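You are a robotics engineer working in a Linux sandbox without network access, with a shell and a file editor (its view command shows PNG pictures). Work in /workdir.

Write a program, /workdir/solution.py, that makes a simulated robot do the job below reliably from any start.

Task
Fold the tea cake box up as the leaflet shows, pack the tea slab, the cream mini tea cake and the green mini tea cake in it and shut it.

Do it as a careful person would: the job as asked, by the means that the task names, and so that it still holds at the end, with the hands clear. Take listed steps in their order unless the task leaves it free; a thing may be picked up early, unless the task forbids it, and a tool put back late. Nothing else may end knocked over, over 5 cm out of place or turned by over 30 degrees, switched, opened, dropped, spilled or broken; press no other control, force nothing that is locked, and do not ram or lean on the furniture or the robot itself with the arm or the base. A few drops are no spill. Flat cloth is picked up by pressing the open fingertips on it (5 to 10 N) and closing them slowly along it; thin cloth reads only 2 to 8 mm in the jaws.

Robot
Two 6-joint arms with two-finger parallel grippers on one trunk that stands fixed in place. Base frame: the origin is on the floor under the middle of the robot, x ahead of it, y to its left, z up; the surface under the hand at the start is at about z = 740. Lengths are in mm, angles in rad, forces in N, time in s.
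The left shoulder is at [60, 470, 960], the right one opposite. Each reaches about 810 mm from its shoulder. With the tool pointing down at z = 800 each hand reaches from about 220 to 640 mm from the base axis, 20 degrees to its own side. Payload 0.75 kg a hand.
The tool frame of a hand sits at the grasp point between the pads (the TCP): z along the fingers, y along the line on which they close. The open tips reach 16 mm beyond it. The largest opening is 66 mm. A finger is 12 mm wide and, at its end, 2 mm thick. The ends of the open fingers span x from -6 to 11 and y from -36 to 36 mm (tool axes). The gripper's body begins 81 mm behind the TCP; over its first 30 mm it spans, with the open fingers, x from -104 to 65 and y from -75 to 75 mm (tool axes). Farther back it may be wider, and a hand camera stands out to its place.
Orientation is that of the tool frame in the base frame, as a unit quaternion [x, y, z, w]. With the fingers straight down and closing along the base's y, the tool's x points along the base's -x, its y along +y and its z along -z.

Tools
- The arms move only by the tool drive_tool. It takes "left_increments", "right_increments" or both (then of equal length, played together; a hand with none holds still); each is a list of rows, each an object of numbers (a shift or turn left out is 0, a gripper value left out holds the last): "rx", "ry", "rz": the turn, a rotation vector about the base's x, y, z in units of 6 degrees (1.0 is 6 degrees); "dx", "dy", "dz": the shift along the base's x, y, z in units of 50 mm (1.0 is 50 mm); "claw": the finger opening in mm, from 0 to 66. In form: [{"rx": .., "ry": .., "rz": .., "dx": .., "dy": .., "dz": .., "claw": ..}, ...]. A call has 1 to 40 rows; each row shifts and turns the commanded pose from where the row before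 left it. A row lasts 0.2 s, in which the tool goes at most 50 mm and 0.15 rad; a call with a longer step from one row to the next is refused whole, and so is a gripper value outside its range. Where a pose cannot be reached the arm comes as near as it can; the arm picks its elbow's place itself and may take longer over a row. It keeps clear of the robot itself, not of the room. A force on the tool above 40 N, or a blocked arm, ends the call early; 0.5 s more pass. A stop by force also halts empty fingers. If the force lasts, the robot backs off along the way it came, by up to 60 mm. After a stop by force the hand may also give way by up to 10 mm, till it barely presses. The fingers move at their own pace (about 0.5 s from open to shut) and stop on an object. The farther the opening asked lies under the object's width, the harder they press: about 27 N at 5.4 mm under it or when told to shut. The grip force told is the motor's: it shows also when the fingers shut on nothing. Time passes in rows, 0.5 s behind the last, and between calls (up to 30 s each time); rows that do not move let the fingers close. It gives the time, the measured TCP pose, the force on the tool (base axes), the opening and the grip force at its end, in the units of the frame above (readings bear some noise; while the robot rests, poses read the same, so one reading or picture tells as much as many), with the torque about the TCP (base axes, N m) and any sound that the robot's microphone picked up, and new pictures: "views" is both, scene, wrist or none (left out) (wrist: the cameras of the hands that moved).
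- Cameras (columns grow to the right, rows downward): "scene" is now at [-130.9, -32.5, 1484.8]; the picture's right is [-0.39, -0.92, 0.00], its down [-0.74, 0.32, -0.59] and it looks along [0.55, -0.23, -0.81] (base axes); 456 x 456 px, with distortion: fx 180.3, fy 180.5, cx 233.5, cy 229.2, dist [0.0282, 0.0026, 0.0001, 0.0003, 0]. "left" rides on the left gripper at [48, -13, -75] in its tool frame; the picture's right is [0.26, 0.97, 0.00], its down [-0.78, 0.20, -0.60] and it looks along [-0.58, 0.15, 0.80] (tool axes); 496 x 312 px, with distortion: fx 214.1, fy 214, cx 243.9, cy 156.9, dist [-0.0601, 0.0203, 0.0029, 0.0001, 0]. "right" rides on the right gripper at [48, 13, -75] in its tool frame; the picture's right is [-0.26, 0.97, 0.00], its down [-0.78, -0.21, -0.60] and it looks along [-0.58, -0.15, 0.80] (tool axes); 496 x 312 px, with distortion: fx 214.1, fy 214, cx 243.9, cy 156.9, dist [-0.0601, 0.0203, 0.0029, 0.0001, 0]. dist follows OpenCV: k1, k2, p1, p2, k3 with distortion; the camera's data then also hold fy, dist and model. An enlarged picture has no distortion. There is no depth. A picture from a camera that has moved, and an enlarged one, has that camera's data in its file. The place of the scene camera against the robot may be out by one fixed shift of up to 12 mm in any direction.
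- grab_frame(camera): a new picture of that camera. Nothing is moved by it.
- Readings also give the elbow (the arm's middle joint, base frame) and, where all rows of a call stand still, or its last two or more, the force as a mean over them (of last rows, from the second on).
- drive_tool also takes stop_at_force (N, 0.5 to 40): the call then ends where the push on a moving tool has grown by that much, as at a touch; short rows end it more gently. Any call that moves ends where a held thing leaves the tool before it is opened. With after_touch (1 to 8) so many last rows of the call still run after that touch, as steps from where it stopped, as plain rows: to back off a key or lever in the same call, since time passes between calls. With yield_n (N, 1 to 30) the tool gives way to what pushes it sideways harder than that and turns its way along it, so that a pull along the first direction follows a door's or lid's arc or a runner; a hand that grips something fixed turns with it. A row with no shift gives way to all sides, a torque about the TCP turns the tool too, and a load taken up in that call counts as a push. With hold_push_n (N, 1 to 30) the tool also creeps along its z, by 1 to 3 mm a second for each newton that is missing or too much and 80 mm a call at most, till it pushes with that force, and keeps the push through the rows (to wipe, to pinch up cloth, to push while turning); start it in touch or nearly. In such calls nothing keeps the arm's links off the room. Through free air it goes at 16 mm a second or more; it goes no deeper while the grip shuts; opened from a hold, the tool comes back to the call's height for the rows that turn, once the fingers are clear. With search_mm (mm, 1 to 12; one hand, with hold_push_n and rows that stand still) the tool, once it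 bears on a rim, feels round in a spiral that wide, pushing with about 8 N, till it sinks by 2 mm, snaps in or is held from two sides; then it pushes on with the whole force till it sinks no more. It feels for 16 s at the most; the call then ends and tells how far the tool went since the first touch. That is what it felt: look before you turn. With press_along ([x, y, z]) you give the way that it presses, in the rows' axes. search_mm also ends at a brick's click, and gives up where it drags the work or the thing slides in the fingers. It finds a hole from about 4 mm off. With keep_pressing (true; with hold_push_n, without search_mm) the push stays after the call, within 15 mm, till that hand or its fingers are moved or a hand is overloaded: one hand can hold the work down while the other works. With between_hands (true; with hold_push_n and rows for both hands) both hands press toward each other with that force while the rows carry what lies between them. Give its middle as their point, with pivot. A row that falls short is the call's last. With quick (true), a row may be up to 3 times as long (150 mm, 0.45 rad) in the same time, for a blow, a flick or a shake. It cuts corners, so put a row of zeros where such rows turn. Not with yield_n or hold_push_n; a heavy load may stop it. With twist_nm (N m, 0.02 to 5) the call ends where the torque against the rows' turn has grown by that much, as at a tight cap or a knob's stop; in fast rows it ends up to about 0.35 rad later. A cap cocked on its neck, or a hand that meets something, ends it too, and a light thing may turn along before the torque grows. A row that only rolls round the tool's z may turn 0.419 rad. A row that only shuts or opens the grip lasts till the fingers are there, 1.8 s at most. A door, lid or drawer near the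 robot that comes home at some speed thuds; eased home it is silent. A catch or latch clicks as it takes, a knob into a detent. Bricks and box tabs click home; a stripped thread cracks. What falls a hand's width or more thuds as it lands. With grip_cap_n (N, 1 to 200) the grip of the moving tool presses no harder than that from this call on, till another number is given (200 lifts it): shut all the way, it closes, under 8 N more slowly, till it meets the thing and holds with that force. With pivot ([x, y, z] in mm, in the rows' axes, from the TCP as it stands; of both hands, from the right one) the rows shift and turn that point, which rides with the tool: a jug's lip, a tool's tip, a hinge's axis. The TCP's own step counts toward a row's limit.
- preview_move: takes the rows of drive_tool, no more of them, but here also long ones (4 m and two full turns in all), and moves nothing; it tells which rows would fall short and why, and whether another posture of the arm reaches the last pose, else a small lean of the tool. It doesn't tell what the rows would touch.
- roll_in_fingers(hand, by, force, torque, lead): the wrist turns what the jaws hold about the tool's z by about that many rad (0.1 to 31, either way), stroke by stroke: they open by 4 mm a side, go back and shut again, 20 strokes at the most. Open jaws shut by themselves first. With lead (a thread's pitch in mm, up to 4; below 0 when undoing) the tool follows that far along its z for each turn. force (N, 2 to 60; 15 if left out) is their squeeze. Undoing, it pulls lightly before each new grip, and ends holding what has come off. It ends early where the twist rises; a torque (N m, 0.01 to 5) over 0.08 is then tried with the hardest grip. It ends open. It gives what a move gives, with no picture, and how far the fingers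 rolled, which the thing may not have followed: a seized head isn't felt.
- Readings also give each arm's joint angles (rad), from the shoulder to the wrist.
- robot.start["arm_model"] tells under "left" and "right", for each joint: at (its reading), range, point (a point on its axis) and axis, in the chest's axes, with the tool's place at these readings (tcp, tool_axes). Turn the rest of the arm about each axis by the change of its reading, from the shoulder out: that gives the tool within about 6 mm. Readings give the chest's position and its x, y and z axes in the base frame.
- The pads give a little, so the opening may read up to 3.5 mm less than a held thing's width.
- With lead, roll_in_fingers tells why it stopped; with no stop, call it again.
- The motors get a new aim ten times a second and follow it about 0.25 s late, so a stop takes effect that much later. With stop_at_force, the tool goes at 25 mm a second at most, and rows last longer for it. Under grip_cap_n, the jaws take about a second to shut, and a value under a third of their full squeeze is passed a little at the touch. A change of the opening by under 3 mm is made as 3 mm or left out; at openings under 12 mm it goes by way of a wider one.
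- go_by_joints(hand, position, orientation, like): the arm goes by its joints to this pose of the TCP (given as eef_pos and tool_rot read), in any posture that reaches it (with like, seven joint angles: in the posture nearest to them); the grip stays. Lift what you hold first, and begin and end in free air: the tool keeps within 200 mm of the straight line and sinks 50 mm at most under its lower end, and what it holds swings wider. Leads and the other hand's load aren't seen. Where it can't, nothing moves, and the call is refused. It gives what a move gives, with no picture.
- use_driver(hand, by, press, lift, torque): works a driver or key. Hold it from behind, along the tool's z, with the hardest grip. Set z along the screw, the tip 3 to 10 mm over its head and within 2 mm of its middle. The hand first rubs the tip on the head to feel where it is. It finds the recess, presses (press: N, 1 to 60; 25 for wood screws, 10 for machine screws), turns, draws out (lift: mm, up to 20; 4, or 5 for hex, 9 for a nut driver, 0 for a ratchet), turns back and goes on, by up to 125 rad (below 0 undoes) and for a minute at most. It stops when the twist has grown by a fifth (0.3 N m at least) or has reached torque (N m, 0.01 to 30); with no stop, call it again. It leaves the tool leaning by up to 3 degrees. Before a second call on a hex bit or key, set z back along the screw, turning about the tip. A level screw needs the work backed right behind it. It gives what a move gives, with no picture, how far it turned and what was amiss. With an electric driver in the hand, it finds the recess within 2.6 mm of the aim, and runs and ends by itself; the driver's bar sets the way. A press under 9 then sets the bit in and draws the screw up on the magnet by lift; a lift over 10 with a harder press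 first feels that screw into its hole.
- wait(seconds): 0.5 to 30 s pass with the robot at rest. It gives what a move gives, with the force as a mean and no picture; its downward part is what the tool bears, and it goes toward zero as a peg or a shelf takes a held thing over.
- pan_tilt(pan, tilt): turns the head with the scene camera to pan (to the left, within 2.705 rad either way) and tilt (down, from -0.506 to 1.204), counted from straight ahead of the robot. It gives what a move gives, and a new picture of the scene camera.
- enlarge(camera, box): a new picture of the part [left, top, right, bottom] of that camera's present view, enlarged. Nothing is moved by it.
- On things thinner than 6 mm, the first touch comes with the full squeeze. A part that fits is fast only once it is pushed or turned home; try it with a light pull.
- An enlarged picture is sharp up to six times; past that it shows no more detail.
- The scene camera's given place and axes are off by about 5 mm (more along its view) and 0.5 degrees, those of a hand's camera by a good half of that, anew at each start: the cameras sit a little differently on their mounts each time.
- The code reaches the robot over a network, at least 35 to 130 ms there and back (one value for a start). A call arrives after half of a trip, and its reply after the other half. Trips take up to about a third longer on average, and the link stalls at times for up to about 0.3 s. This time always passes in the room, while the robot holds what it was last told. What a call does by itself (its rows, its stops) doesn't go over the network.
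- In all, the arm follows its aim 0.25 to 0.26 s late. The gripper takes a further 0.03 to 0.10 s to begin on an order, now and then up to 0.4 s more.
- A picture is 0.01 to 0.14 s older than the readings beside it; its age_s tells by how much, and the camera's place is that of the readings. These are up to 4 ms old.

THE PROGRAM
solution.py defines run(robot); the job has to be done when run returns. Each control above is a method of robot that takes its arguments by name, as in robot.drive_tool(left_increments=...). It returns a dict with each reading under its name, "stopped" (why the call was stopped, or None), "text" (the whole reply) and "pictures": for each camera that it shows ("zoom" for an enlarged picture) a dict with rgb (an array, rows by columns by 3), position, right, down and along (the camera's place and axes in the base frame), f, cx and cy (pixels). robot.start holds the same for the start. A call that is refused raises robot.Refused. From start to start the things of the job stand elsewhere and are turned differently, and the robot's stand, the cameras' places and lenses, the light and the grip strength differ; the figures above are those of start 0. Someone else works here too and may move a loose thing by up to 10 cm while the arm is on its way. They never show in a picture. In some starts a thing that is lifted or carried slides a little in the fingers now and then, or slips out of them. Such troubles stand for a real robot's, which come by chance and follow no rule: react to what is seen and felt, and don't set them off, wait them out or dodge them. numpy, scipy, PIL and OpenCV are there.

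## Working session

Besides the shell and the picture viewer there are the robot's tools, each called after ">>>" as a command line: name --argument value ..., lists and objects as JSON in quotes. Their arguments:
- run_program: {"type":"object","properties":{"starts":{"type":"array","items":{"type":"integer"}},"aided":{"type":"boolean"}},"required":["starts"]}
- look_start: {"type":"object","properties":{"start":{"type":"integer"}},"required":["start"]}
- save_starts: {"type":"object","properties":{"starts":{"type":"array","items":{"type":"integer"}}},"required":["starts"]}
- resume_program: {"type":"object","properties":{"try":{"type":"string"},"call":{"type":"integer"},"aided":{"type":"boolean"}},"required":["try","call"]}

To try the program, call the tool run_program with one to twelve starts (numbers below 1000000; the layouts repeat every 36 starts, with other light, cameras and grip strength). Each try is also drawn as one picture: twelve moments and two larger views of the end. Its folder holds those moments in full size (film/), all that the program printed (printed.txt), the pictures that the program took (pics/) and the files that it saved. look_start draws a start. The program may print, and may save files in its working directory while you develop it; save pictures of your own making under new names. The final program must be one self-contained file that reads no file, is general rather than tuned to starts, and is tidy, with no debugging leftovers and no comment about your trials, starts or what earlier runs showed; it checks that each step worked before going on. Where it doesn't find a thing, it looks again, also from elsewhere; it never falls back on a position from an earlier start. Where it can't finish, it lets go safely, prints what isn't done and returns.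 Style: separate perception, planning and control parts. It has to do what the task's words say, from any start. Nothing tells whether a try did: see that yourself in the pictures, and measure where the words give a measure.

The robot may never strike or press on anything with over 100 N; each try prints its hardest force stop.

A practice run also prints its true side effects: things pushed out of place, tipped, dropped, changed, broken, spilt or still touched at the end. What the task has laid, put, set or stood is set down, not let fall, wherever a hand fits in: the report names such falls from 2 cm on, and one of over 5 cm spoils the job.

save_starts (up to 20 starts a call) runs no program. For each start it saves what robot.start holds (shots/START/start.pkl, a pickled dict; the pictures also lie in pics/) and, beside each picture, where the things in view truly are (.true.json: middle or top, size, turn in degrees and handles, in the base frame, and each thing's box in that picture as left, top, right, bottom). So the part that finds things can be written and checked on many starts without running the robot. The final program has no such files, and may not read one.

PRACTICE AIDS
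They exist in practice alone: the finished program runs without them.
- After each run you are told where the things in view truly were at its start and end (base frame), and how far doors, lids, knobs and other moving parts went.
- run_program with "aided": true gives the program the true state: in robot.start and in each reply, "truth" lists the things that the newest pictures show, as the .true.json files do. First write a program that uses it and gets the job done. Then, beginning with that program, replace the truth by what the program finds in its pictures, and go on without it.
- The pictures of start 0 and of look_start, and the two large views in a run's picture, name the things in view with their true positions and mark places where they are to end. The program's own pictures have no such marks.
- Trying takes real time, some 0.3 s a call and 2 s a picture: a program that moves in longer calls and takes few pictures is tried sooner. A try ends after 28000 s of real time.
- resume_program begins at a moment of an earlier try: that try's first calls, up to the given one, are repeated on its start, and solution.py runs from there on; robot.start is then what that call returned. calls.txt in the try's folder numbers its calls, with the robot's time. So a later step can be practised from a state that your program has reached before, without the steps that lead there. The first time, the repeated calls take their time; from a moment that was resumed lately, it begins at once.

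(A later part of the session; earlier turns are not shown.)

```bash
cd /workdir; cat src/d_control.py; cat src/c_planning.py
```

```text
# ---------------------------------------------------------------------------------------------------------------------
# Control
# ---------------------------------------------------------------------------------------------------------------------

class Hand:
    """One arm. Turns true poses of a fingertip into drive rows, making up for soft, sticky joints.

    Moves are queued here and played by the driver. A force is what the tip pushes with: the joints
    are told to go that much beyond the pose.
    """

    JOINTS = [0, 1, 3, 4, 5, 6]
    SLACK = vec(4.9, 12.2, 8.9, 2.9, 3.0, 5.6) / 1000
    STIFFNESS = vec(69, 230, 225, 70, 40, 10)

    def __init__(self, name, reading, belief):
        self.name, self.side, self.belief = name, SIDES[name], belief
        self.arm, self.tip, self.gripping = Arm(self.side), TIP, False
        self.restart(reading)

    def note(self, reading):
        rot = Rotation.from_quat(reading[self.name + '_tool_rot']).as_matrix()
        near = np.array(reading[self.name + '_joint angles'])[self.JOINTS]
        self.read_q = self.arm.inverse(vec(*reading[self.name + '_eef_pos']), rot, near)[0]
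        self.opening = reading[self.name + '_opening']

    def restart(self, reading):
        """Take the measured pose as the commanded one, as the robot does after a stop."""
        self.note(reading)
        self.q, self.drag, self.force, self.path = self.read_q, np.zeros(6), NONE, []
        self.commanded = self.queued = self.read_q - self.arm.sag(self.read_q)

    def pose_at(self, q):
        position, rot = self.arm.forward(q, self.belief[self.name])
        return position + rot @ self.tip, rot

    def aim(self):
        return self.pose_at(self.q)

    def where(self):
        return self.pose_at(self.read_q)

    def lag(self):
        return self.aim()[0] - self.where()[0]

    def room(self, point, rot):
        return self.arm.inverse(point - rot @ self.tip, rot, None, self.belief[self.name])[1]

    def solve(self, point, rot, near=None):
        q, room = self.arm.inverse(point - rot @ self.tip, rot, near, self.belief[self.name])
        if room < 0.005:
            raise Trouble(f'the {self.name} hand cannot reach {np.round(point)}')
        return q

    def step(self, q, force=None, claw=None):
        """Queue the row that takes the joints to `q`."""
        self.force = self.force if force is None else force
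        self.gripping &= not claw
        self.drag = np.clip(self.drag + (q - self.q) / 0.002, -1, 1)
        self.q = q
        command = (q - self.arm.sag(q) + self.SLACK * self.drag
                   + self.arm.torques(q, self.force, self.aim()[0]) / self.STIFFNESS)
        self.path += self.bridge(self.queued, command, claw)
        self.queued = command

    def bridge(self, start, end, claw, rows=1):
        """Joint commands from `start` to `end`, each within one row's limits."""
        (p0, r0), (p1, r1) = self.arm.forward(start), self.arm.forward(end)
        parts = max(rows, int(max(np.linalg.norm(p1 - p0) / 45, np.linalg.norm(rotvec(r1 @ r0.T)) / 0.14)) + 1)
        return [(start + (end - start) * (part + 1) / parts, claw) for part in range(parts)]

    def rows(self, count):
        """The next `count` queued commands as increments."""
        rows, (p0, r0) = [], self.arm.forward(self.commanded)
        for command, claw in self.path[:count]:
            p1, r1 = self.arm.forward(command)
            values = np.r_[(p1 - p0) / 50, np.degrees(rotvec(r1 @ r0.T)) / 6]
            rows.append(dict(zip(('dx', 'dy', 'dz', 'rx', 'ry', 'rz'), map(float, values))))
            if claw is not None:
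                rows[-1]['claw'] = float(np.clip(claw, 0, 66))
            p0, r0 = p1, r1
        return rows + [{'dx': 0.0}] * (count - len(rows))

    def played(self, count):
        if self.path:
            self.commanded, self.path = self.path[:count][-1][0], self.path[count:]

    def rejoin(self, count):
        """Go on from where a harmless stop after `count` rows has left the hand."""
        self.path = self.path[count:] or [(self.queued, None)]
        self.commanded = self.read_q - self.arm.sag(self.read_q)
        self.path[:1] = self.bridge(self.commanded, *self.path[0], rows=3)

    def rebase(self, error):
        """The robot's commanded pose has turned out to lie off by these joint angles."""
        self.commanded = self.queued = self.queued + error

    def to(self, point, rot=None, force=None, claw=None):
        self.step(self.solve(point, self.aim()[1] if rot is None else rot, self.q), force, claw)

    def line(self, point, rot=None, pace=15.0, force=None, claw=None, rows=1):
        """Queue a straight move at `pace` mm a row; the force changes evenly on the way."""
        (p0, r0), f0 = self.aim(), self.force
        f1 = f0 if force is None else force
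        spin = NONE if rot is None else rotvec(rot @ r0.T)
        count = max(rows, int(max(np.linalg.norm(point - p0) / pace, np.linalg.norm(spin) / 0.09)) + 1)
        for t in np.arange(1, count + 1) / count:
            self.to(p0 + (point - p0) * t, from_rotvec(spin * t) @ r0, f0 + (f1 - f0) * t, claw)

    def shift(self, by, **how):
        self.line(self.aim()[0] + by, **how)

    def push(self, force, rows=3):
        self.shift(NONE, force=force, rows=rows)

    def jaws(self, opening, rows=4):
        self.shift(NONE, claw=opening, rows=rows)

    def swing(self, point, rot, claw=None):
        """Queue a move through free air along a straight line in joint space."""
        q0, q1 = self.q, self.solve(point, rot)
        poses = [self.arm.forward(q0 + (q1 - q0) * t) for t in np.linspace(0, 1, 11)]
        count = 2 + int(10 * max(max(np.linalg.norm(a[0] - b[0]) / 35, np.linalg.norm(rotvec(a[1] @ b[1].T)) / 0.125)
                                 for a, b in zip(poses, poses[1:])))
        for t in np.arange(1, count + 1) / count:
            self.step(q0 + (q1 - q0) * t, NONE, claw)

    def trim(self):
        """Queue rows that take out what is left between the planned and the measured joints."""
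        q, error = self.q, self.q - self.read_q
        self.q = q - error * (abs(error) > 0.002)
        self.step(q)
        self.step(q)


class Driver:
    """Plays the rows that the hands have queued."""

    def __init__(self, robot, belief):
        self.robot, self.clicks, self.unsure = robot, 0, True
        self.hands = [Hand(name, robot.start, belief) for name in SIDES]

    def go(self, **options):
        while any(hand.path for hand in self.hands):
            count = min(40, max(len(hand.path) for hand in self.hands))
            rows = {hand.name + '_increments': hand.rows(count) for hand in self.hands if hand.path}
            try:
                reading = self.robot.drive_tool(**rows, **options)
            except self.robot.Refused as refusal:
                self.forget()
                raise Trouble(f'a move was refused ({refusal})') from refusal
            self.clicks += str(reading.get('heard')).count('click')
            stop = reading['stopped'] or ''.join(str(value) for key, value in reading.items() if 'reach' in key)
            self.unsure |= bool(stop)
            for hand in self.hands:
                hand.note(reading)
                if 'held thing left' in stop:
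                    hand.rejoin(int(re.search(r'row (\d+)', stop).group(1)) - 1)
                elif stop:
                    hand.restart(reading)
                else:
                    hand.played(count)
            if stop and 'held thing left' not in stop:
                raise Trouble(f'a move was cut short ({stop})')

    def forget(self):
        """Drop what is queued."""
        for hand in self.hands:
            if hand.path:
                hand.q, hand.queued, hand.force, hand.path = hand.read_q, hand.commanded, NONE, []

    def settle(self, hand):
        """Bring a hand to rest on its aim in free air."""
        self.go()
        hand.trim()
        self.go()
        if np.linalg.norm(hand.lag()) > 2:
            hand.rebase(np.clip(hand.read_q - hand.q, -0.015, 0.015))
            hand.trim()
            self.go()

    def zero(self):
        """Find where the robot's commanded poses lie, by a small slow move there and back in free air."""
        errors = []
        for sign in (1, -1):
            for hand in self.hands:
                q = hand.q
                for t in (3, 6, 5, 4, 3, 2, 1, 0):
                    hand.step(q + sign * t * vec(1, 1, -1, 1, 1, -1) * 0.006)
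            self.go()
            errors.append([hand.read_q - hand.q for hand in self.hands])
        for hand, error in zip(self.hands, np.mean(errors, 0)):
            hand.rebase(error)
        self.unsure = False


# ---------------------------------------------------------------------------------------------------------------------
# Planning
# ---------------------------------------------------------------------------------------------------------------------

PLATE_EDGE, PLATE_TOP = 185, 833  # the robot's own base plate
GRIP_HEIGHT = 9  # of the pads over the underside of a piece of tea

FRONT_HINGE, BACK_HINGE, LID_HINGE = vec(66.5, 1.4), vec(-66.5, 1.4), vec(-66.5, 51.9)  # (y, z) on the shut box
RIDGE = (-82, 60)  # where a fingertip presses the top of the front wall
LATCHED = {'front wall': 89.5, 'wall top': 82, 'inner wall': 98, 'far side': 89, 'near side': 89,
           'far front ear': 90, 'near front ear': 90}
UNLATCHED = {'front wall': 48, 'wall top': 15, 'inner wall': 80, 'far side': 82, 'near side': 82}
LID_STATES = [dict(zip(('back wall', 'lid', 'flap'), folds))  # shut, sprung open, raised, lifted and flat
              for folds in ((88, 93, 86), (58, 40, 62), (48, 4, 60), (25, 4, 60), (3, 0, 60))]
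FLOOR_GAP = (0, 4)  # a place on the floor that the packed tea leaves free

Station = namedtuple('Station', 'from_plate from_edge from_back farthest y slack', defaults=[1])
STATIONS = {  # the room that each piece of work needs about the middle of the box, and where both hands reach it
    'far side': Station(115, 60, 204, 372, 55), 'near side': Station(223, 175, 112, 480, 55),
    'far ear': Station(145, 90, 185, 400, 55), 'near ear': Station(200, 90, 125, 440, 55),
    'inner wall': Station(155, 95, 178, 392, 47),
    'far wing': Station(130, 90, 196, 395, 115), 'near wing': Station(210, 165, 112, 470, 115),
    'flap': Station(155, 95, 112, 470, 115),
    'inside': Station(165, 95, 140, 400, 45), 'lid': Station(165, 95, 140, 400, 45, slack=2.5)}


def from_own_side(side, lean):
    """Tool axes of a hand that leans in from its own side, with its camera block underneath."""
    return attitude(90 * side, -90 * side, lean)


def ray(way, angle):
    """The direction that rises by `angle` from the level direction `way`."""
    return way * cosd(angle) + Z * sind(angle)


def rearward(angle):
    """The direction (y, z) that rises by `angle` from the lid's side of the box."""
    return vec(-cosd(angle), sind(angle))


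def on_lid(back, lid, radius):
    """Where (y, z) a fingertip touches the lid's outer face, `radius` from its crease, at these two folds."""
    return BACK_HINGE + 50.5 * rearward(back) + radius * rearward(back + lid) + 2 * rearward(back + lid - 90)


def on_flap(lid, flap):
    """Where (y, z) a fingertip touches the flap's outer face while the back wall is upright."""
    return LID_HINGE + 123 * rearward(90 + lid) + 29 * rearward(90 + lid + flap) + 2.5 * rearward(lid + flap)


class Crease:
    """How a flat panel is folded, in the box's frame: the outer finger of one hand bites its free edge,
    pries it `up` and pushes it `over`, while the other hand holds the blank down at `held_at`.

    `lift` is the push round the crease, `press` the last push, and `least` the fold that has to remain.
    The finger pushes toward the crease with `bite` to pry, and later with `chock`, fading between the angles `fade`.
    """

    def __init__(self, panel, hand, hinge, length, held_at, lift, least, over=None, press=0, lean=0, up=27,
                 chock=5.5, fade=(25, 60)):
        self.panel, self.hand, self.length, self.held_at = panel, hand, length, held_at
        self.lift, self.least, self.over, self.press = lift, least, over, press
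        self.up, self.chock, self.fade = up, chock, fade
        self.hinge, self.way = vec(*hinge, 0), vec(*PANELS[panel][2], 0)
        across = self.way[0] != 0
        upright = from_own_side(SIDES[hand], lean) if across else attitude(0, 180, lean)
        self.rot = turnd(np.cross(Z, self.way), 9.5) @ upright
        self.opening, self.bite = (66, 11.5) if across else (35, 15)
        self.springs_to = 0.53 * (over - 10) if over else 0.3 * up
        self.tip = (HEEL if lean else TIP) + np.sign(self.rot[:, 1] @ self.way) * self.opening / 2 * Y
        self.start = self.hinge + (length + 8) * self.way


CREASES = {crease.panel: crease for crease in (
    Crease('far side', 'left', (96.5, 35), 50.5, (0, -20), lift=4.5, least=76, over=170, press=23, lean=24),
    Crease('near side', 'right', (-96.5, -35), 50.5, (0, 20), lift=4.5, least=76, over=170, press=23, lean=24),
    Crease('inner wall', 'left', (0, 121), 51, (0, -40), lift=5, least=72, over=176, press=16, chock=8, fade=(40, 80)),
    Crease('far wing', 'right', (92.7, -193), 41.8, (0, -142), lift=4.5, least=84, over=176, press=15, lean=24),
    Crease('near wing', 'right', (-92.7, -193), 41.8, (0, -142), lift=4.5, least=84, over=176, press=15, lean=14),
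    Crease('flap', 'right', (-25, -240), 41, (15, -142), lift=7, least=47, over=120, press=4))}
# The inner wall's crease is first softened with a finger on the front wall, or the creases beside it would give instead.
BEGUN_CREASE = Crease('inner wall', 'left', (24, 121), 51, (6, 81), lift=6, least=14, lean=14, up=62)
BEGUN_HOLD = attitude(-90, 75, 34)


class Ear:
    """How an ear is swung in, in the box's frame: the hand on its side of the box does it."""

    LEANS = {'far back ear': 34, 'near back ear': 5, 'far front ear': 15, 'near front ear': 0}

    def __init__(self, panel):
        end, side = panel.split()[:2]
        self.panel, self.wall, self.station, self.front = panel, end + ' side', end + ' ear', side == 'front'
        self.hand, self.held_at = ('left', (0, -110)) if self.front else ('right', (0, 95))
        self.signs = vec(ENDS[end], SIDES[self.hand], 1)
        self.rot = from_own_side(SIDES[self.hand], self.LEANS[panel])
        self.tip = TIP + np.sign(self.rot[0, 1] * ENDS[end]) * 33 * Y

    def sweep(self, angle):
        """Where the outer fingertip is when the ear has come round by `angle`. It pushes low, so that
        the side wall stays upright, and rises on the way, so that the ear clears the floor."""
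        hinge = vec(np.interp(angle, [45, 90, 130], [99.5, 100.5, 96.5]), 63, np.interp(angle, [20, 90], [12, 28]))
        return self.signs * (hinge + 47 * vec(-sind(angle), cosd(angle), 0))

    def squeeze(self, angle, outer):
        """Middle and opening of jaws whose inner finger draws the ear on toward the side wall."""
        inner = 95 - 42 * sind(angle) + 1.4 * cosd(angle)
        opening = min(66, outer - inner)
        along = 63 + 42 * cosd(angle) + np.interp(angle, [110, 160], [6, 0])
        return self.signs * vec(inner + opening / 2, along, 26), opening


def calibration_views(side, box):
    """Poses of a hand over the blank that between them show how each of its joints is off."""
    arm, facing = Arm(side), 90 * side
    anchor = vec(min(box.pose[0], 420), box.pose[1] - 50, TABLE)
    for (x, y, z), rot in (((0, -30, 130), from_own_side(side, 28)), ((70, -60, 70), from_own_side(side, 30)),
                           ((-50, 50, 110), attitude(0, -facing, 10)), ((-50, -20, 110), attitude(0, -facing, 45)),
                           ((10, 40, 110), attitude(160 - 20 * side, 0, 20)),
                           ((-20, 100, 120), attitude(-facing, -facing, 10))):
        for back in range(12):
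            point = anchor + vec(x, y * side, z) + back * vec(-10, 20 * side, 0)
            if arm.inverse(point - rot @ TIP, rot)[1] > 0.08:
                yield point, rot
                break


def columns(points, step=20):
    """Points, and more of them straight down to the table."""
    stack = np.vstack([points - drop * Z for drop in range(0, 260, step)])
    return stack[stack[:, 2] > TABLE + 2]


def standing_card(box):
    edges = box.placed(EDGE_PANELS, EDGE_POINTS)
    return columns(edges[edges[:, 2] > TABLE + 8])


# How a piece of tea is moved: the tool's axes at both ends, the pose that the piece gets, and how high it is carried.
Transfer = namedtuple('Transfer', 'take put spot height')


class Bench:
    """The free strip of the table, and where on it the box and the tea can go."""

    SPOTS = {'tea slab': [(8, -36)], 'cream cake': [(38, 19), (-38, 19)], 'green cake': [(-38, 19), (38, 19)]}
    LANE = -262  # the blank keeps to the left of this y

    def __init__(self, clutter, errors):
        """`errors` are those of the right arm, which moves the tea."""
        lane = clutter[abs(clutter[:, 1]) < 260, 0]
        self.edge, self.back = lane[lane < 340].max(initial=230), lane[lane > 480].min(initial=760)
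        self.clutter = clutter[(clutter[:, 0] > self.edge + 20) & (clutter % 12 == clutter[:1] % 12).all(1)]
        plate = [(x, y, PLATE_TOP) for x in (PLATE_EDGE, PLATE_EDGE - 30) for y in range(-640, 200, 20)]
        self.fixtures = columns(np.vstack([plate, np.c_[self.clutter, [TABLE + 250] * len(self.clutter)]]), 30)
        self.arm, self.errors = Arm(SIDES['right']), errors

    def station(self, work, box, slack):
        """The pose that the box has to be brought to for a piece of work, or None if it lies well."""
        need, (x, y, yaw) = STATIONS[work], box.pose
        slack = max(slack, need.slack)
        high = min(self.back - need.from_back, need.farthest)
        low = min(max(PLATE_EDGE + need.from_plate, self.edge + need.from_edge), high + 10)
        if low - 6 * slack <= x <= high + 6 * slack and abs(y - need.y) < 9 * slack and abs(yaw) < 4.5 * slack:
            return None
        margin = min(8, (high - low) / 2)
        return vec(np.clip(x, low + margin, high - margin), need.y, 0)

    def drag_spots(self, box, goal):
        """Where each hand presses on the blank to slide it, and how it leans; the right one only if it reaches.
        The farther apart they press, and the nearer to corners, the less they slip when the blank has to turn."""
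        ends, card = (box, Box(goal, box.folds.values())), standing_card(box)

        def lean_at(side, spot):
            if min(end.at(*spot, 0)[0] for end in ends) < max(PLATE_EDGE + 95, self.edge + 12):
                return None
            for lean in (20, 12, 28, 34):
                rot, arm = from_own_side(side, lean), Arm(side)
                room = min(arm.inverse(end.at(*spot, z) - rot @ HEEL, rot)[1] for end in ends for z in (0, 80))
                if room > 0.13 and hand_gap(hand_blocks(side, 0), box.at(*spot, CARD) - rot @ HEEL, rot, card) > 14:
                    return lean
            return None

        diagonals = [((-85, 50), (80, -228)), ((85, 50), (-80, -228))]
        middles = itertools.product(((0, 50), FLOOR_GAP, (0, -70)), ((0, -228), (0, -195), (50, -228)))
        for spots in (*diagonals, *middles):
            leans = [lean_at(side, spot) for side, spot in zip(SIDES.values(), spots)]
            if all(leans):
                return dict(zip(SIDES, zip(spots, leans)))
        return {'left': (FLOOR_GAP, 18)}

    def in_the_way(self, tea):
        x, y, _ = tea.placed(tea.pose, tea.corners).T
        return ((y > self.LANE) & (x < max(self.edge + 175, 410) + 185)).any()

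    def inside(self, tea, box):
        """Whether a piece of tea lies within the walls of the box."""
        x, y, _ = box.local(tea.placed(tea.pose, tea.corners)).T
        return abs(x).max() < 98 and y.min() > -65.5 and y.max() < 62

    def spots_in(self, box, tea, others):
        """A piece's own place in the box or, if others lie there, the roomiest ones that are left."""
        def free(places):
            spots = [vec(*box.at(x, y, 0)[:2], box.pose[2], TABLE + CARD) for x, y in places]
            return [spot for spot in spots if self.distance(tea, spot, others) > 1.5]

        rest = itertools.product(range(-56, 57, 14), (19, -7, -31))
        return free(self.SPOTS[tea.name])[:1] or sorted(free(rest), key=lambda spot: -self.distance(tea, spot, others))[:4]

    def spots_aside(self, tea, others):
        """Places for a piece of tea to wait in, clear of the blank's lane."""
        spots = [vec(x, y, 0, TABLE) for x in range(max(self.edge + 70, 340), min(self.back - 70, 540), 30)
                 for y in range(self.LANE - 45, -500, -25)]
        free = [min(self.distance(tea, spot, others), np.linalg.norm(self.clutter - spot[:2], axis=1).min(initial=1e3) - 70,
                    45) - np.linalg.norm(spot[:2] - tea.pose[:2]) / 50 for spot in spots]
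        return [spots[k] for k in np.argsort(free)[::-1][:5] if free[k] > 10]

    @staticmethod
    def distance(tea, spot, others):
        rim = tea.placed(spot, tea.rim)[:, None, :2]
        gaps = [np.linalg.norm(rim - other.placed(other.pose, other.rim)[:, :2], axis=2).min()
                * (np.linalg.norm(spot[:2] - other.pose[:2]) > 45) for other in others]
        return min(gaps, default=1e3)

    def awkwardness(self, point, rot, opening, obstacles):
        """Grows as the right hand, with its pads at this pose, nears obstacles or the ends of its joints."""
        position = point - rot @ PADS
        q, room = self.arm.inverse(position, rot, errors=self.errors)
        if room < 0.075 or q[4] < 0.25:
            return np.inf
        near = obstacles[np.linalg.norm(obstacles - position + 80 * rot[:, 2], axis=1) < 180]
        gap = hand_gap(hand_blocks(self.arm.side, opening), position, rot, near)
        return 20 / min(gap, 25) + 0.15 / min(room, 0.4) + 0.4 / min(q[4], 0.7) if gap > 1 else np.inf

    def grips(self, tea, pose, opening, obstacles, twists=((0, 0),)):
        """The ways that the hand can hold a piece of tea at a pose: cost, lean and tool axes."""
        point = vec(*pose[:2], pose[3] + GRIP_HEIGHT)
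        facings = range(0, 360, 15) if tea.round else (pose[2], pose[2] + 180)
        for facing, lean, (skew, tilt) in itertools.product(facings, (-20, 0, 12, 20, 28, 35), twists):
            rot = turnd(Z, facing + skew) @ turnd(X, tilt) @ attitude(0, 180, lean)
            cost = self.awkwardness(point, rot, opening, obstacles) + abs(skew) / 6 + abs(tilt) / 3 + abs(lean - 20) / 80
            if cost < np.inf:
                yield cost, lean, rot

    def passable(self, tea, transfer, obstacles):
        """Whether the hand can carry a piece straight from where it lies to its spot."""
        spin, last = rotvec(transfer.put @ transfer.take.T), None
        for t in np.linspace(0, 1, 9):
            point = vec(*(tea.pose + (transfer.spot - tea.pose) * t)[:2], TABLE + transfer.height + GRIP_HEIGHT)
            rot = from_rotvec(spin * t) @ transfer.take
            q = self.arm.inverse(point - rot @ PADS, rot)[0]
            if self.awkwardness(point, rot, 66, obstacles) > 6 or (last is not None and abs(q - last).max() > 1):
                return False
            last = q
        return True

    def transfer(self, tea, box, others, into_box):
        """The best way to take a piece of tea into the box or aside, or None."""
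        spots = self.spots_in(box, tea, others) if into_box else self.spots_aside(tea, others)
        height = 66 if into_box or np.linalg.norm(tea.pose[:2] - box.pose[:2]) < 200 else 28
        rims = [columns(other.placed(other.pose, other.rim)) for other in others]
        obstacles = np.vstack([self.fixtures, standing_card(box), *rims])
        twists = [(0, 0)] if tea.round else list(itertools.product(range(-24, 25, 12), (-12, 0, 12)))
        takes = list(self.grips(tea, tea.pose, 66, obstacles, twists))
        ways = [(cost + more + rank / 5 + np.linalg.norm(rotvec(put @ take.T)) / 2, Transfer(take, put, spot, height))
                for rank, spot in enumerate(spots) for cost, lean, put in self.grips(tea, spot, tea.width + 7, obstacles)
                for more, same, take in takes if same == lean]
        ways.sort(key=lambda way: way[0])
        return next((way for _, way in ways[:150] if self.passable(tea, way, obstacles)), None)
```

```bash
cd /workdir; cat dev/b.py; cat dev/debug.py; cat dev/l.sh
```

```text
#!/usr/bin/env python3
# b.py final | b.py [-l LAST] [-r RUNDIR:CALL[,RUNDIR:CALL...] [-f FIRST]] [-x extra.py] : builds solution.py
import sys, glob, base64, pickle, zlib
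a = sys.argv[1:]
s = ''.join(open(f).read() for f in sorted(glob.glob('/workdir/src/[a-e]_*.py')))
if a != ['final']:
    opt = lambda k, n=1: a[a.index(k) + n] if k in a else None
    resumes = {}
    for item in (opt('-r') or '').split(','):
        if not item: continue
        run, call = item.split(':'); d = glob.glob(f'/workdir/runs/{run}*')[0]; raw = open(f'{d}/snap{int(call):03d}.pkl', 'rb').read()
        first = int(opt('-f') or pickle.loads(raw)['step'])
        t = [float(l.split()[1]) for l in open(d + '/calls.txt') if l.split()[0] == str(int(call))][0]
        resumes[t] = first, base64.b64encode(zlib.compress(raw)).decode(); print('resume', d.split('/')[-1], 'at call', pickle.loads(raw)['calls'], 'step', first, 't', t)
    s += open('/workdir/dev/debug.py').read() + f'FIRST, LAST, RESUME, RESUMES = 0, {opt("-l") or 98}, None, {resumes!r}\n'
    if '-x' in a: s += open(opt('-x')).read()
open('/workdir/solution.py', 'w').write(s)


# ===== debug layer (development only) =====
import zlib, base64, inspect, json, pickle, sys, time as _time
np.set_printoptions(precision=1, suppress=True, linewidth=200)
SHORT = {'left side': 'FS', 'right side': 'NS', 'left front ear': 'Ffe', 'right front ear': 'Nfe', 'left back ear': 'Fbe', 'right back ear': 'Nbe', 'front wall': 'fw', 'wall top': 'top', 'inner wall': 'inn', 'back wall': 'bw', 'lid': 'lid', 'left lid wing': 'Fw', 'right lid wing': 'Nw', 'lid flap': 'flap'}
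MINE = dict(zip(['far side', 'near side', 'far front ear', 'near front ear', 'far back ear', 'near back ear', 'front wall', 'wall top', 'inner wall', 'back wall', 'lid', 'far wing', 'near wing', 'flap'], SHORT.values()))
class D:
    log = open('log.txt', 'w', buffering=1); calls = 0; t = 0; ang = {}; last = {}; box = None; teas = []; n = 0; job = None; step = 0; reading = {}; rgb = None; heard = ''
def say(*a, loud=False):
    print(f'{D.calls:3d}', *a, file=D.log)
    if loud: print(f'{D.calls:3d}', *a)
def take_truth(r):
    teas = []
    for t in r.get('truth') or []:
        if t['name'] == 'tea cake box': D.box = vec(*t['centre'][:2], (t['yaw'] % 360) - 180); D.tilt = t.get('tilt')
        elif 'now' in t and t['name'][13:] in SHORT: D.ang[SHORT[t['name'][13:]]] = t['now']
        elif t['name'] in ('tea slab', 'mini tea cake'): teas.append((t['name'], vec(*t['centre']), t.get('yaw')))
    if teas: D.teas = teas
def changes():
    out = []
    for k, v in D.ang.items():
        if abs(v - D.last.get(k, 0)) > .9: out.append(f'{k}={v:.0f}'); D.last[k] = v
    if D.box is not None and (abs(D.box - D.last.get('box', 0)).max() > 1.5 or D.tilt): out.append(f'box={D.box.astype(int).tolist()}' + (f' TILT {D.tilt}' if D.tilt else '')); D.last['box'] = D.box
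    out.append(D.heard); D.heard = ''
    return ' '.join(out)
class Proxy:
    def __init__(s, robot): s.robot = robot; s.start = robot.start; s.Refused = robot.Refused; take_truth(robot.start)
    def __getattr__(s, name):
        def call(**k):
            D.calls += 1
            r = getattr(s.robot, name)(**k); D.t = r.get('time', D.t); take_truth(r)
            if name == 'drive_tool': D.reading = r
            if r.get('heard'): D.heard += f" HEARD {r['heard']}"
            if r.get('stopped'): say('STOP', r['stopped'][:110], loud='held thing' not in r['stopped'])
            for p in (r.get('pictures') or {}).values(): D.rgb = p['rgb']
            return r
        return call
def caller():
    f = sys._getframe(2); names = []
    while f and len(names) < 2:
        if f.f_code.co_name not in ('go', 'achieve', '<lambda>', 'reached', 'finger_on_lid', 'feel_lid', 'done', 'find', 'search'): names.append(f.f_code.co_name)
        f = f.f_back
    return '<'.join(names)
_go = Driver.go
def go(self, **o):
    moved = [h for h in self.hands if h.path]
    if not moved: return
    if caller().split('<')[0] in ('park', 'lift_clear', 'zero', 'settle', 'calibrate'): return _go(self, **o)
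    try: _go(self, **o)
    finally:
        b = self.hands[0].belief.box()
        say(caller().split('<')[0], *[f"{h.name[0].upper()}{b.local(h.where()[0]).round().astype(int).tolist()} e{np.round(-h.lag() @ b.rot).astype(int).tolist()} F{np.round(D.reading[h.name + '_force']).astype(int).tolist()} o{h.opening:.0f}".replace(', ', ',') for h in moved], changes())
Driver.go = go
def draw(pixels, marks, tag):
    k = 2 if D.rgb.shape[1] < 600 else 1
    im = cv2.resize(np.uint8(D.rgb)[..., ::-1], None, fx=k, fy=k, interpolation=cv2.INTER_CUBIC)
    for u, m in zip(pixels, marks): cv2.circle(im, tuple(np.round((u + .5) * k - .5).astype(int).tolist()), 1, (0, 255, 0) if m else (255, 0, 0), -1)
    cv2.imwrite(f'o{D.calls:03d}_{tag}.jpg', im, [cv2.IMWRITE_JPEG_QUALITY, 85])
_fit = Belief.fit
def fit(self, shot, reaches, tries=1):
    f = _fit(self, shot, reaches, tries)
    if getattr(D, 'shot', None) is not shot or len(reaches) < 4 or f.merit > D.fit.merit: D.fit = f
    D.shot = shot
    return f
Belief.fit = fit
def watch_box(name):
    old = getattr(Eyes, name)
    def new(self, *a, **k):
        t0 = _time.process_time(); ok = old(self, *a, **k); f, b = D.fit, self.belief
        box, cam = b.box(f.values), b.camera(D.shot, f.values); o = BoxOutline(cam, box); draw(o.pixels(cam, box), o.rim, D.shot.source)
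        panels = a[0] if name == 'track_box' and a else ()
        if len(a) > 2 and len(a[2]) > 1: panels = ('back wall', 'lid', 'flap')
        if not (ok and 'calibrate' in caller() and f.share > .9): say(f"  {name[0]}<{caller().split('<')[0]} {'' if ok else 'FAIL '}{f.share:.2f}/{f.hits} {box.pose}" + (f' err {box.pose - D.box}' if D.box is not None else ''),
            *[f'{MINE[p]}={box.folds[p]:.0f}' + (f'({D.ang[MINE[p]]:.0f})' if MINE[p] in D.ang else '') for p in dict.fromkeys(panels)], changes())
        return ok
    setattr(Eyes, name, new)
watch_box('track_box'); watch_box('sight_box')
_Fit = Fit.__init__
def Fit_init(self, *a, **k):
    _Fit(self, *a, **k); D.fits = getattr(D, 'fits', [])[-13:] + [self]
Fit.__init__ = Fit_init
_track_tea = Eyes.track_tea
def track_tea(self, tea, shot, *a):
    before = tea.pose; ok = _track_tea(self, tea, shot, *a); f = max(D.fits, key=lambda f: f.merit); cam = self.belief.camera(shot)
    o = TeaOutline(tea, cam, f.values); draw(o.pixels(cam, f.values), [0] * 999, 'tea')
    true = min(D.teas, key=lambda t: np.linalg.norm(t[1][:2] - f.values[:2])) if D.teas else None
    if not (ok and shot.source == 'scene' and f.share > .8 and abs(f.values - before)[:2].max() < 4): say(f"  {tea.name} {shot.source} {'' if ok else 'FAIL '}{f.share:.2f}/{f.hits} {f.values} shift {f.values - before}" + (f' true {true[1]} {true[2]}' if true else ''))
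    return ok
Eyes.track_tea = track_tea
_find_tea = TopView.find_tea
def find_tea(self, tea):
    r = _find_tea(self, tea); say('  find_tea', tea.name, r[0], f'{r[1]:.2f}'); return r
TopView.find_tea = find_tea
_transfer = Bench.transfer
def transfer(self, tea, *a, **k):
    t0 = _time.process_time(); r = _transfer(self, tea, *a, **k)
    show = lambda rot: f'facing {np.degrees(np.arctan2(-rot[1, 0], -rot[0, 0])):.0f} lean {np.degrees(np.arccos(-rot[2, 2])):.0f}'
    say('  transfer', tea.name, tea.pose, r and f'{show(r.take)} -> {r.spot} {show(r.put)}', f'{_time.process_time() - t0:.1f}s'); return r
Bench.transfer = transfer
_feel = Moves.feel_lid
def feel_lid(self):
    r = _feel(self); say(f'  felt lid={r:.0f} r={self.lid_radius:.0f} box', self.box.pose, 'err', D.box is not None and self.box.pose - D.box); return r
Moves.feel_lid = feel_lid
_withdraw = Moves.withdraw
def withdraw(self):
    say('TROUBLE', sys.exc_info()[1], loud=True); _withdraw(self)
Moves.withdraw = withdraw
def snapshot(job):
    return dict(values=job.belief.values, cov=job.belief.covariance, bench=job.bench and dict(job.bench.__dict__, arm=None, fixtures=None), teas=[t.pose for t in job.teas], levels=[t.level for t in job.teas], step=D.step, unsure=job.moves.driver.unsure,
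                hands=[{k: getattr(h, k) for k in ('q', 'drag', 'force', 'commanded', 'queued', 'tip')} for h in job.moves.hands], calls=D.calls)
def restore(job, s):
    job.belief.values, job.belief.covariance = s['values'], s['cov']; job.moves.driver.unsure = s['unsure']
    job.bench = Bench(s['bench']['clutter'], job.belief['right']); job.bench.edge, job.bench.back = s['bench']['edge'], s['bench']['back']
    for t, p, l in zip(job.teas, s['teas'], s.get('levels', [TABLE] * 3)): t.pose, t.level = p, l; t.packed_in = job.box if job.bench.inside(t, job.box) else None
    for h, v in zip(job.moves.hands, s['hands']): h.__dict__.update(v)
def save(): pickle.dump(snapshot(D.job), open(f'snap{D.calls:03d}.pkl', 'wb'))
_look = Job.look
def look(self, *a, **k):
    r = _look(self, *a, **k)
    if self.bench: save()
    return r
Job.look = look
_steps = Job.steps
def steps(job):
    def watched(k, what, step):
        def run(*a):
            D.step = k; save(); say(f'=== {k} {what} t={D.t:.0f}')
            step(*a)
            if k == 0: say('bench', job.bench.edge, job.bench.back, 'box', job.belief['pose'], loud=True)
        return run
    D.job = job; out = [(what, watched(k, what, step), *rest) for k, (what, step, *rest) in enumerate(_steps(job))]
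    if RESUME: restore(job, RESUME)
    return out[FIRST:LAST + 1]
Job.steps = steps
_run = run
def run(robot):
    global FIRST, RESUME
    if RESUMES:
        FIRST, raw = RESUMES[min(RESUMES, key=lambda t: abs(t - robot.start['time']))]; RESUME = pickle.loads(zlib.decompress(base64.b64decode(raw))); D.calls = RESUME['calls']
    try: _run(Proxy(robot))
    finally:
        if D.job: D.step += 1; save()
        say(f'end t={D.t:.0f}', D.job and ' '.join(f'{MINE[k]}={v:.0f}' for k, v in D.job.box.folds.items() if k != 'floor'), loud=True)
#!/bin/bash
# l.sh RUN FROMSTEP TOSTEP [maxlines] : compact log
awk "/=== $2 /,/=== $3 /" runs/$1/log.txt | grep -v -E "^ *[0-9]+ (confirm|station|  t<confirm [01]|  s<pin [01]|STOP stopped in row [0-9]+ \(.*held thing)" | sed -E 's/ +$//; s/  +/ /g' | cut -c1-170 | head -${4:-100}
```

```bash
cd /workdir; for r in 067_start10 067_start9 067_start11 067_start0; do grep === runs/$r/log.txt | tail -2; done; python3 dev/b.py -r 067_start10:433,067_start9:520,067_start11:414,067_start0:441 -f 16
```

```text
415 === 15 pack the green cake t=969
433 === 16 shut the lid t=1009
501 === 15 pack the green cake t=1138
520 === 16 shut the lid t=1171
396 === 15 pack the green cake t=955
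414 === 16 shut the lid t=996
422 === 15 pack the green cake t=993
441 === 16 shut the lid t=1033
resume 067_start10 at call 433 step 16 t 1009.2
resume 067_start9 at call 520 step 16 t 1171.6
resume 067_start11 at call 414 step 16 t 996.3
resume 067_start0 at call 441 step 16 t 1034.1
```

>>> resume_program --try "067_start10" --call 433 --aided true

```text
start 10: the program ran to its end; ended at 1130 s after 41 calls; force stops 0; side effects: none; picture: runs/068_start10/film.png
truly, at the start (base frame, mm): tea cake box middle [325.0, 216.0, 741.0], turned -165.0 degrees; tea slab middle [450.0, -114.0, 750.0], turned -164.0 degrees; tea cake box inside top [325.0, 214.0, 743.0], turned -165.0 degrees; mini tea cake middle [336.0, -123.0, 750.0], turned 90.0 degrees; mini tea cake middle [364.0, -249.0, 750.0], turned -134.0 degrees; tea cake box back wall middle [349.0, 127.0, 741.0], turned to -0.0 degrees (shut 90.0, open 0.0); tea cake box right back ear middle [231.0, 96.0, 741.0], turned to 0.0 degrees (shut 90.0, open 0.0); tea cake box lid middle [371.0, 44.0, 741.0], turned to -0.0 degrees (shut 90.0, open 0.0); tea cake box right side middle [207.0, 184.0, 741.0], turned to 0.0 degrees (shut 90.0, open 0.0); tea cake box right lid wing middle [265.0, 12.0, 741.0], turned to 0.0 degrees (shut 90.0, open 0.0); tea cake box left back ear middle [466.0, 159.0, 741.0], turned to 0.0 degrees (shut 90.0, open 0.0); tea cake box left side middle [442.0, 247.0, 741.0], turned to 0.0 degrees (shut 90.0, open 0.0); tea cake box front wall middle [301.0, 305.0, 741.0], turned to -0.0 degrees (shut 90.0, open 0.0); tea cake box left lid wing middle [479.0, 70.0, 741.0], turned to 0.0 degrees (shut 90.0, open 0.0); tea cake box lid flap middle [392.0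, -35.0, 741.0], turned to 0.0 degrees (shut 90.0, open 0.0); tea cake box wall top middle [294.0, 332.0, 741.0], turned to -0.0 degrees (shut 90.0, open 0.0)
truly, at the end (base frame, mm): tea cake box middle [393.0, 55.0, 741.0], turned 179.0 degrees; tea slab middle [400.0, 18.0, 753.0], turned -1.0 degrees; tea cake box inside top [393.0, 54.0, 743.0], turned 179.0 degrees; mini tea cake middle [430.0, 76.0, 753.0], turned 88.0 degrees; mini tea cake middle [355.0, 71.0, 753.0], turned -135.0 degrees; blue sample tube middle [378.0, -610.0, 803.0], turned -90.0 degrees; tea cake box wall top middle [395.0, 119.0, 792.0], turned to 80.0 degrees (shut 90.0, open 0.0); filling block middle [350.0, -670.0, 754.0], turned -90.0 degrees; leaflet middle [657.0, 443.0, 873.0], turned -91.0 degrees; tea cake box front wall middle [395.0, 122.0, 767.0], turned to 89.5 degrees (shut 90.0, open 0.0); tea cake box inner wall middle [395.0, 115.0, 768.0], turned to 99.0 degrees (shut 90.0, open 0.0); tea cake box lid flap middle [394.0, 110.0, 771.0], turned to 87.1 degrees (shut 90.0, open 0.0); tea cake box lid middle [393.0, 48.0, 791.0], turned to 92.6 degrees (shut 90.0, open 0.0); tea cake box right lid wing middle [302.0, 53.0, 773.0], turned to 93.1 degrees (shut 90.0, open 0.0); tea cake box right side middle [297.0, 57.0, 767.0], turned to 89.5 degrees (shut 90.0, open 0.0)
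truly, parts that move: tea cake box back wall turns from 90 (shut) to 0 (open) degrees: -0 at the start, -0.9 to 90.5 on the way, 87.5 at the end; tea cake box right back ear turns from 90 (shut) to 0 (open) degrees: 0 at the start, -66.9 to 172 on the way, 89.4 at the end; tea cake box lid turns from 90 (shut) to 0 (open) degrees: -0 at the start, -0.2 to 92.7 on the way, 92.6 at the end; tea cake box right side turns from 90 (shut) to 0 (open) degrees: 0 at the start, 0 to 159.9 on the way, 89.5 at the end; tea cake box right lid wing turns from 90 (shut) to 0 (open) degrees: 0 at the start, 0 to 172 on the way, 93.1 at the end; tea cake box left back ear turns from 90 (shut) to 0 (open) degrees: 0 at the start, -32.8 to 172 on the way, 89.4 at the end; tea cake box left side turns from 90 (shut) to 0 (open) degrees: 0 at the start, 0 to 149.2 on the way, 88.7 at the end; tea cake box front wall turns from 90 (shut) to 0 (open) degrees: -0 at the start, -0.1 to 90.6 on the way, 89.5 at the end
The box is folded, packed and shut.
474 end t=1130 fw=89 top=77 inn=98 bw=86 lid=96 flap=86 FS=89 Ffe=90 Fbe=94 Fw=96 NS=89 Nfe=90 Nbe=94 Nw=94
```

>>> resume_program --try "067_start9" --call 520 --aided true

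```text
start 9: the program ran to its end; ended at 1295 s after 41 calls; force stops 0; side effects: none; picture: runs/069_start9/film.png
truly, at the start (base frame, mm): tea cake box middle [495.0, 193.0, 741.0], turned 165.0 degrees; tea slab middle [622.0, -257.0, 750.0], turned -94.0 degrees; tea cake box inside top [494.0, 191.0, 743.0], turned 165.0 degrees; mini tea cake middle [388.0, -219.0, 750.0], turned 121.0 degrees; mini tea cake middle [609.0, -146.0, 750.0], turned 171.0 degrees; blue sample tube middle [528.0, -660.0, 803.0], turned -90.0 degrees; filling block middle [500.0, -720.0, 754.0], turned -90.0 degrees; tea cake box right lid wing middle [341.0, 47.0, 741.0], turned to 0.0 degrees (shut 90.0, open 0.0); tea cake box right back ear middle [354.0, 136.0, 741.0], turned to 0.0 degrees (shut 90.0, open 0.0); tea cake box right side middle [377.0, 225.0, 741.0], turned to 0.0 degrees (shut 90.0, open 0.0); tea cake box lid middle [448.0, 21.0, 741.0], turned to -0.0 degrees (shut 90.0, open 0.0); tea cake box back wall middle [471.0, 104.0, 741.0], turned to -0.0 degrees (shut 90.0, open 0.0); tea cake box lid flap middle [427.0, -58.0, 741.0], turned to 0.0 degrees (shut 90.0, open 0.0); tea cake box right front ear middle [402.0, 314.0, 741.0], turned to -0.0 degrees (shut 90.0, open 0.0); tea cake box left lid wing middle [554.0, -11.0, 741.0], turned to 0.0 degrees (shut 90.0, open 0.0); tea cake box front wall middle [519.0, 281.0, 741.0], turned to -0.0 degrees (shut 90.0, open 0.0)
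truly, at the end (base frame, mm): tea cake box middle [405.0, 40.0, 741.0], turned 179.0 degrees; tea slab middle [415.0, 3.0, 753.0], turned -1.0 degrees; tea cake box inside top [405.0, 38.0, 743.0], turned 179.0 degrees; mini tea cake middle [441.0, 64.0, 753.0], turned 105.0 degrees; mini tea cake middle [365.0, 62.0, 753.0], turned -174.0 degrees; tea cake box wall top middle [406.0, 104.0, 792.0], turned to 81.9 degrees (shut 90.0, open 0.0); tea cake box front wall middle [406.0, 107.0, 767.0], turned to 89.5 degrees (shut 90.0, open 0.0); tea cake box inner wall middle [406.0, 100.0, 768.0], turned to 97.2 degrees (shut 90.0, open 0.0); tea cake box lid flap middle [406.0, 95.0, 766.0], turned to 85.1 degrees (shut 90.0, open 0.0); tea cake box right side middle [308.0, 42.0, 767.0], turned to 89.8 degrees (shut 90.0, open 0.0); tea cake box lid middle [405.0, 33.0, 789.0], turned to 94.7 degrees (shut 90.0, open 0.0); tea cake box right lid wing middle [314.0, 37.0, 770.0], turned to 91.9 degrees (shut 90.0, open 0.0); filling block middle [500.0, -720.0, 754.0], turned -90.0 degrees; leaflet middle [748.0, 427.0, 873.0], turned -83.0 degrees
truly, parts that move: tea cake box right lid wing turns from 90 (shut) to 0 (open) degrees: 0 at the start, 0 to 172 on the way, 91.9 at the end; tea cake box right back ear turns from 90 (shut) to 0 (open) degrees: 0 at the start, -44.6 to 172 on the way, 91 at the end; tea cake box right side turns from 90 (shut) to 0 (open) degrees: 0 at the start, 0 to 152.4 on the way, 89.8 at the end; tea cake box lid turns from 90 (shut) to 0 (open) degrees: -0 at the start, -0.2 to 94.7 on the way, 94.7 at the end; tea cake box back wall turns from 90 (shut) to 0 (open) degrees: -0 at the start, -0.6 to 90.6 on the way, 87.8 at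 the end; tea cake box lid flap turns from 90 (shut) to 0 (open) degrees: 0 at the start, 0 to 120 on the way, 85.1 at the end; tea cake box right front ear turns from 90 (shut) to 0 (open) degrees: -0 at the start, -44.7 to 172 on the way, 89.7 at the end; tea cake box left lid wing turns from 90 (shut) to 0 (open) degrees: 0 at the start, 0 to 172 on the way, 92.7 at the end
The box is folded, packed and shut.
561 end t=1295 fw=89 top=77 inn=98 bw=87 lid=101 flap=86 FS=90 Ffe=90 Fbe=95 Fw=95 NS=88 Nfe=90 Nbe=97 Nw=93
```

```bash
cd /workdir; dev/l.sh 068_start10 16 99; dev/l.sh 069_start9 16 99
```

```text
434 === 16 raise the back wall t=1010
437 green cake scene 0.77/37 [356.6 66.5 -2.4 742.9] shift [ 2.7 -0.6 -1.3 0.1] true [357. 71. 753.] -134.0
440 pin L[-1,4,2] e[-1,0,-1] F[-1,3,19] o0
442 grip R[-1,-249,14] e[-1,-1,-2] F[-4,-3,2] o36
443 grip R[1,-247,14] e[1,2,-2] F[-2,-2,3] o2 flap=60
444 lift_lid R[-2,-212,151] e[-2,1,1] F[-1,0,-4] o50 flap=58 bw=22
445 raise_lid R[-3,-67,152] e[-3,1,0] F[-5,-7,0] o0 lid=8 bw=86
446 raise_lid R[-1,-232,137] e[-1,1,0] F[5,2,-3] o0 lid=0 bw=34
449 t<look 0.95/477 [395.8 53.1 -0.9] err [ 1.8 -3.9 0.1] bw=34(34) lid=1(0) flap=58(58) Fw=94
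452 pin L[-2,3,2] e[-2,-1,-1] F[-1,1,18] o0
453 s<pin FAIL 0.21/3 [395.8 53.1 -0.9] err [ 1.8 -3.9 0.1]
455 raise_lid R[-2,-66,152] e[-2,2,1] F[-5,-7,1] o0 lid=7 bw=86
456 raise_lid R[0,-234,137] e[0,-1,-1] F[4,2,-5] o0 lid=1 bw=36
459 t<look 0.96/482 [395.6 53.1 -1. ] err [ 1.6 -3.9 0. ] bw=37(36) lid=-0(1) flap=59(58)
459 === 17 shut the lid t=1084
462 s<try_shut 0.97/139 [395.4 53.2 -0.9] err [ 1.4 -3.8 0.1]
463 s<try_shut 0.99/104 [395.5 53.1 -0.9] err [ 1.5 -3.9 0.1]
464 tip_lid L[1,70,40] e[1,1,0] F[-4,3,3] o0 R[-3,-164,47] e[-3,-2,-1] F[-3,-2,4] o0
465 tip_lid L[-1,65,38] e[-1,-4,-2] F[-3,3,1] o0 R[-4,-45,56] e[-4,-1,-4] F[-4,-7,6] o66 lid=64 bw=90 box=[393, 53, -2]
465 felt lid=65 r=56 box [395.4 49.5 -0.9] err [ 2.4 -3.5 1.1]
466 tuck_flap L[0,99,105] e[0,1,0] F[4,-2,-4] o0 R[-4,-45,56] e[-4,-1,-5] F[5,5,-1] o66 lid=63
466 felt lid=65 r=56 box [395.4 46. -0.9] err [ 3.4 -7. 1.1]
467 tuck_flap L[0,49,81] e[0,-1,0] F[-5,7,3] o0 R[-5,-42,57] e[-5,2,-4] F[2,0,-1] o66 flap=107 lid=70 Nbe=90 Fbe=90 bw=84
467 felt lid=64 r=56 box [395.3 45.6 -0.9] err [ 3.3 -7.4 0.1]
468 tuck_flap L[-3,54,57] e[-3,0,-3] F[2,2,0] o0 R[-5,-36,49] e[-5,4,0] F[-5,-7,7] o66 flap=116 lid=78 bw=89
468 felt lid=77 r=56 box [395.4 50. -0.9] err [ 3.4 -3. 0.1]
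469 press_lid L[0,87,70] e[0,0,1] F[5,-2,-4] o0 R[-5,-39,46] e[-5,2,-3] F[-1,-3,5] o66 flap=97 lid=80 bw=90
469 felt lid=81 r=56 box [395.4 51. -0.9] err [ 2.4 -3. 0.1]
470 press_lid R[-5,-40,35] e[-5,0,-4] F[-4,-5,13] o66 flap=88 lid=93
471 press_lid R[-2,-53,95] e[-2,0,-1] F[5,5,-2] o66 bw=88 box=[393, 55, -1]
474 t<look 0.94/353 [394.9 51.5 -1.4] err [ 1.9 -3.5 -0.4] bw=86(88) lid=96(93) flap=86(87)
474 end t=1130 fw=89 top=77 inn=98 bw=86 lid=96 flap=86 FS=89 Ffe=90 Fbe=94 Fw=96 NS=89 Nfe=90 Nbe=94 Nw=94
521 === 16 raise the back wall t=1173
527 pin L[-2,4,3] e[-2,0,0] F[2,-2,19] o0
529 grip R[-1,-249,13] e[-1,-1,-3] F[-3,-2,3] o35
530 grip R[0,-247,13] e[0,2,-3] F[-3,-2,4] o2 flap=61
531 lift_lid R[0,-213,149] e[0,0,-2] F[0,1,-3] o50 bw=22
532 raise_lid R[-2,-67,151] e[-2,2,0] F[-5,-5,1] o0 lid=8 bw=86
533 raise_lid R[-2,-233,133] e[-2,0,-5] F[4,2,-4] o0 bw=34
536 t<look 0.99/499 [405.8 53.9 -0.6] err [-0.2 3.9 0.4] bw=34(34) lid=1(0) flap=61(60) lid=0
539 pin L[-2,3,3] e[-2,-1,0] F[-1,1,20] o0
540 s<pin FAIL 0.00/0 [405.8 53.8 -0.6] err [-0.2 3.8 0.4]
542 raise_lid R[-2,-67,149] e[-2,1,-2] F[-5,-6,1] o0 lid=6 bw=87
543 raise_lid R[-2,-233,133] e[-2,0,-5] F[4,2,-4] o0 bw=37
546 t<look 0.98/492 [405.5 54. -0.7] err [-0.5 4. 0.3] bw=37(37) lid=0(1) flap=62(60) lid=1
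546 === 17 shut the lid t=1249
549 s<try_shut 0.97/144 [405.4 54. -0.7] err [-0.6 4. 0.3]
550 s<try_shut 1.00/95 [405.4 53.9 -0.7] err [-0.6 3.9 0.3]
551 tip_lid L[2,68,41] e[2,-1,1] F[-2,2,3] o0 R[-2,-161,46] e[-2,1,-3] F[-3,-2,3] o0
552 tip_lid L[-2,64,39] e[-2,-5,-1] F[-1,3,2] o0 R[-3,-46,53] e[-3,-2,-7] F[-4,-6,6] o66 fw=90 lid=66 bw=91 box=[405, 46, -2]
552 felt lid=68 r=55 box [405.4 49.2 -0.7] err [0.4 3.2 1.3]
553 tuck_flap L[-2,97,105] e[-2,-1,0] F[5,-2,-4] o0 R[-5,-47,51] e[-5,-2,-9] F[5,5,-1] o66 fw=90
553 felt lid=71 r=55 box [405.3 42.5 -0.7] err [ 1.3 -2.5 1.3]
554 tuck_flap L[0,49,82] e[0,0,1] F[-5,9,3] o0 R[-7,-45,52] e[-7,0,-8] F[0,-3,0] o66 flap=95 lid=74 Nbe=89 Fbe=89 bw=85 box=[403, 39, -1]
554 felt lid=70 r=55 box [405.2 38.4 -0.7] err [ 2.2 -0.6 0.3]
555 tuck_flap L[-1,55,56] e[-1,2,-4] F[3,3,0] o0 R[-6,-37,46] e[-6,4,-2] F[-7,-10,9] o66 flap=115 lid=80 bw=89
555 felt lid=80 r=55 box [405.3 42. -0.7] err [1.3 4. 0.3]
556 press_lid L[-1,85,69] e[-1,-2,0] F[6,-3,-4] o0 R[-6,-40,40] e[-6,1,-7] F[-3,-3,4] o66 flap=91 top=82 inn=97 lid=88 bw=87 box=[405, 40, -1]
556 felt lid=86 r=55 box [405.3 41.5 -0.7] err [0.3 1.5 0.3]
557 press_lid R[-5,-38,34] e[-5,3,-4] F[-4,-5,14] o66 flap=87 lid=93 NS=90 Nbe=91 Fbe=91 bw=90
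558 press_lid R[-2,-54,92] e[-2,-1,-4] F[5,6,-2] o66 flap=85 lid=95 bw=88
561 t<look 0.95/358 [405.1 44.4 -0.8] err [0.1 4.4 0.2] bw=87(88) lid=101(95) flap=86(85)
561 end t=1295 fw=89 top=77 inn=98 bw=87 lid=101 flap=86 FS=90 Ffe=90 Fbe=95 Fw=95 NS=88 Nfe=90 Nbe=97 Nw=93
```

```bash
cd /workdir; ls -ld --time-style=full-iso runs/06[5-9]* | cut -c30-; ls -l --time-style=full-iso /tmp/src_067 | cut -c30-; tail -3 runs/068_start10/calls.txt; awk '{print $3}' runs/068_start10/calls.txt | sort | uniq -c; ls runs/068_start10 | head -30
```

```text
6 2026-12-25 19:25:28.457930935 +0000 runs/065_start5
6 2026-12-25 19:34:09.201948882 +0000 runs/066_start8
6 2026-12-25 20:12:34.826028344 +0000 runs/067_start0
6 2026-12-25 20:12:40.630028544 +0000 runs/067_start10
6 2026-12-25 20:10:11.378023400 +0000 runs/067_start11
6 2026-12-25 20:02:48.346008131 +0000 runs/067_start2
6 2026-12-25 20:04:41.754012040 +0000 runs/067_start3
6 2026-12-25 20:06:42.574087968 +0000 runs/067_start4
6 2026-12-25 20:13:09.406029535 +0000 runs/067_start44
6 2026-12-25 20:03:19.026009188 +0000 runs/067_start6
6 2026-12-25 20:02:36.994007740 +0000 runs/067_start7
8 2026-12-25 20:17:06.978037723 +0000 runs/067_start9
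6 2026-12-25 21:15:11.342157810 +0000 runs/068_start10
6 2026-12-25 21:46:41.382222949 +0000 runs/069_start9

3 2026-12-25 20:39:36.800373171 +0000 a_geometry.py
9 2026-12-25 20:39:36.800608590 +0000 b_perception.py
1 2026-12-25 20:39:36.800182396 +0000 c_planning.py
8 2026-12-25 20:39:36.800804965 +0000 d_control.py
4 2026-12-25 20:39:36.800993392 +0000 d_moves.py
0 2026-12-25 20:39:36.799799245 +0000 e_job.py
472 1125.0 s drive_tool
473 1129.7 s drive_tool
474 1129.8 s enlarge
    474 s
calls.txt
film
film.png
log.txt
o435_tea.jpg
o436_tea.jpg
o437_tea.jpg
o439_scene.jpg
o441_right.jpg
o449_scene.jpg
o451_scene.jpg
o453_right.jpg
o454_scene.jpg
o459_scene.jpg
o461_scene.jpg
o462_left.jpg
o463_right.jpg
o474_scene.jpg
pics
printed.txt
snap434.pkl
snap449.pkl
snap459.pkl
snap474.pkl
solution.py
```

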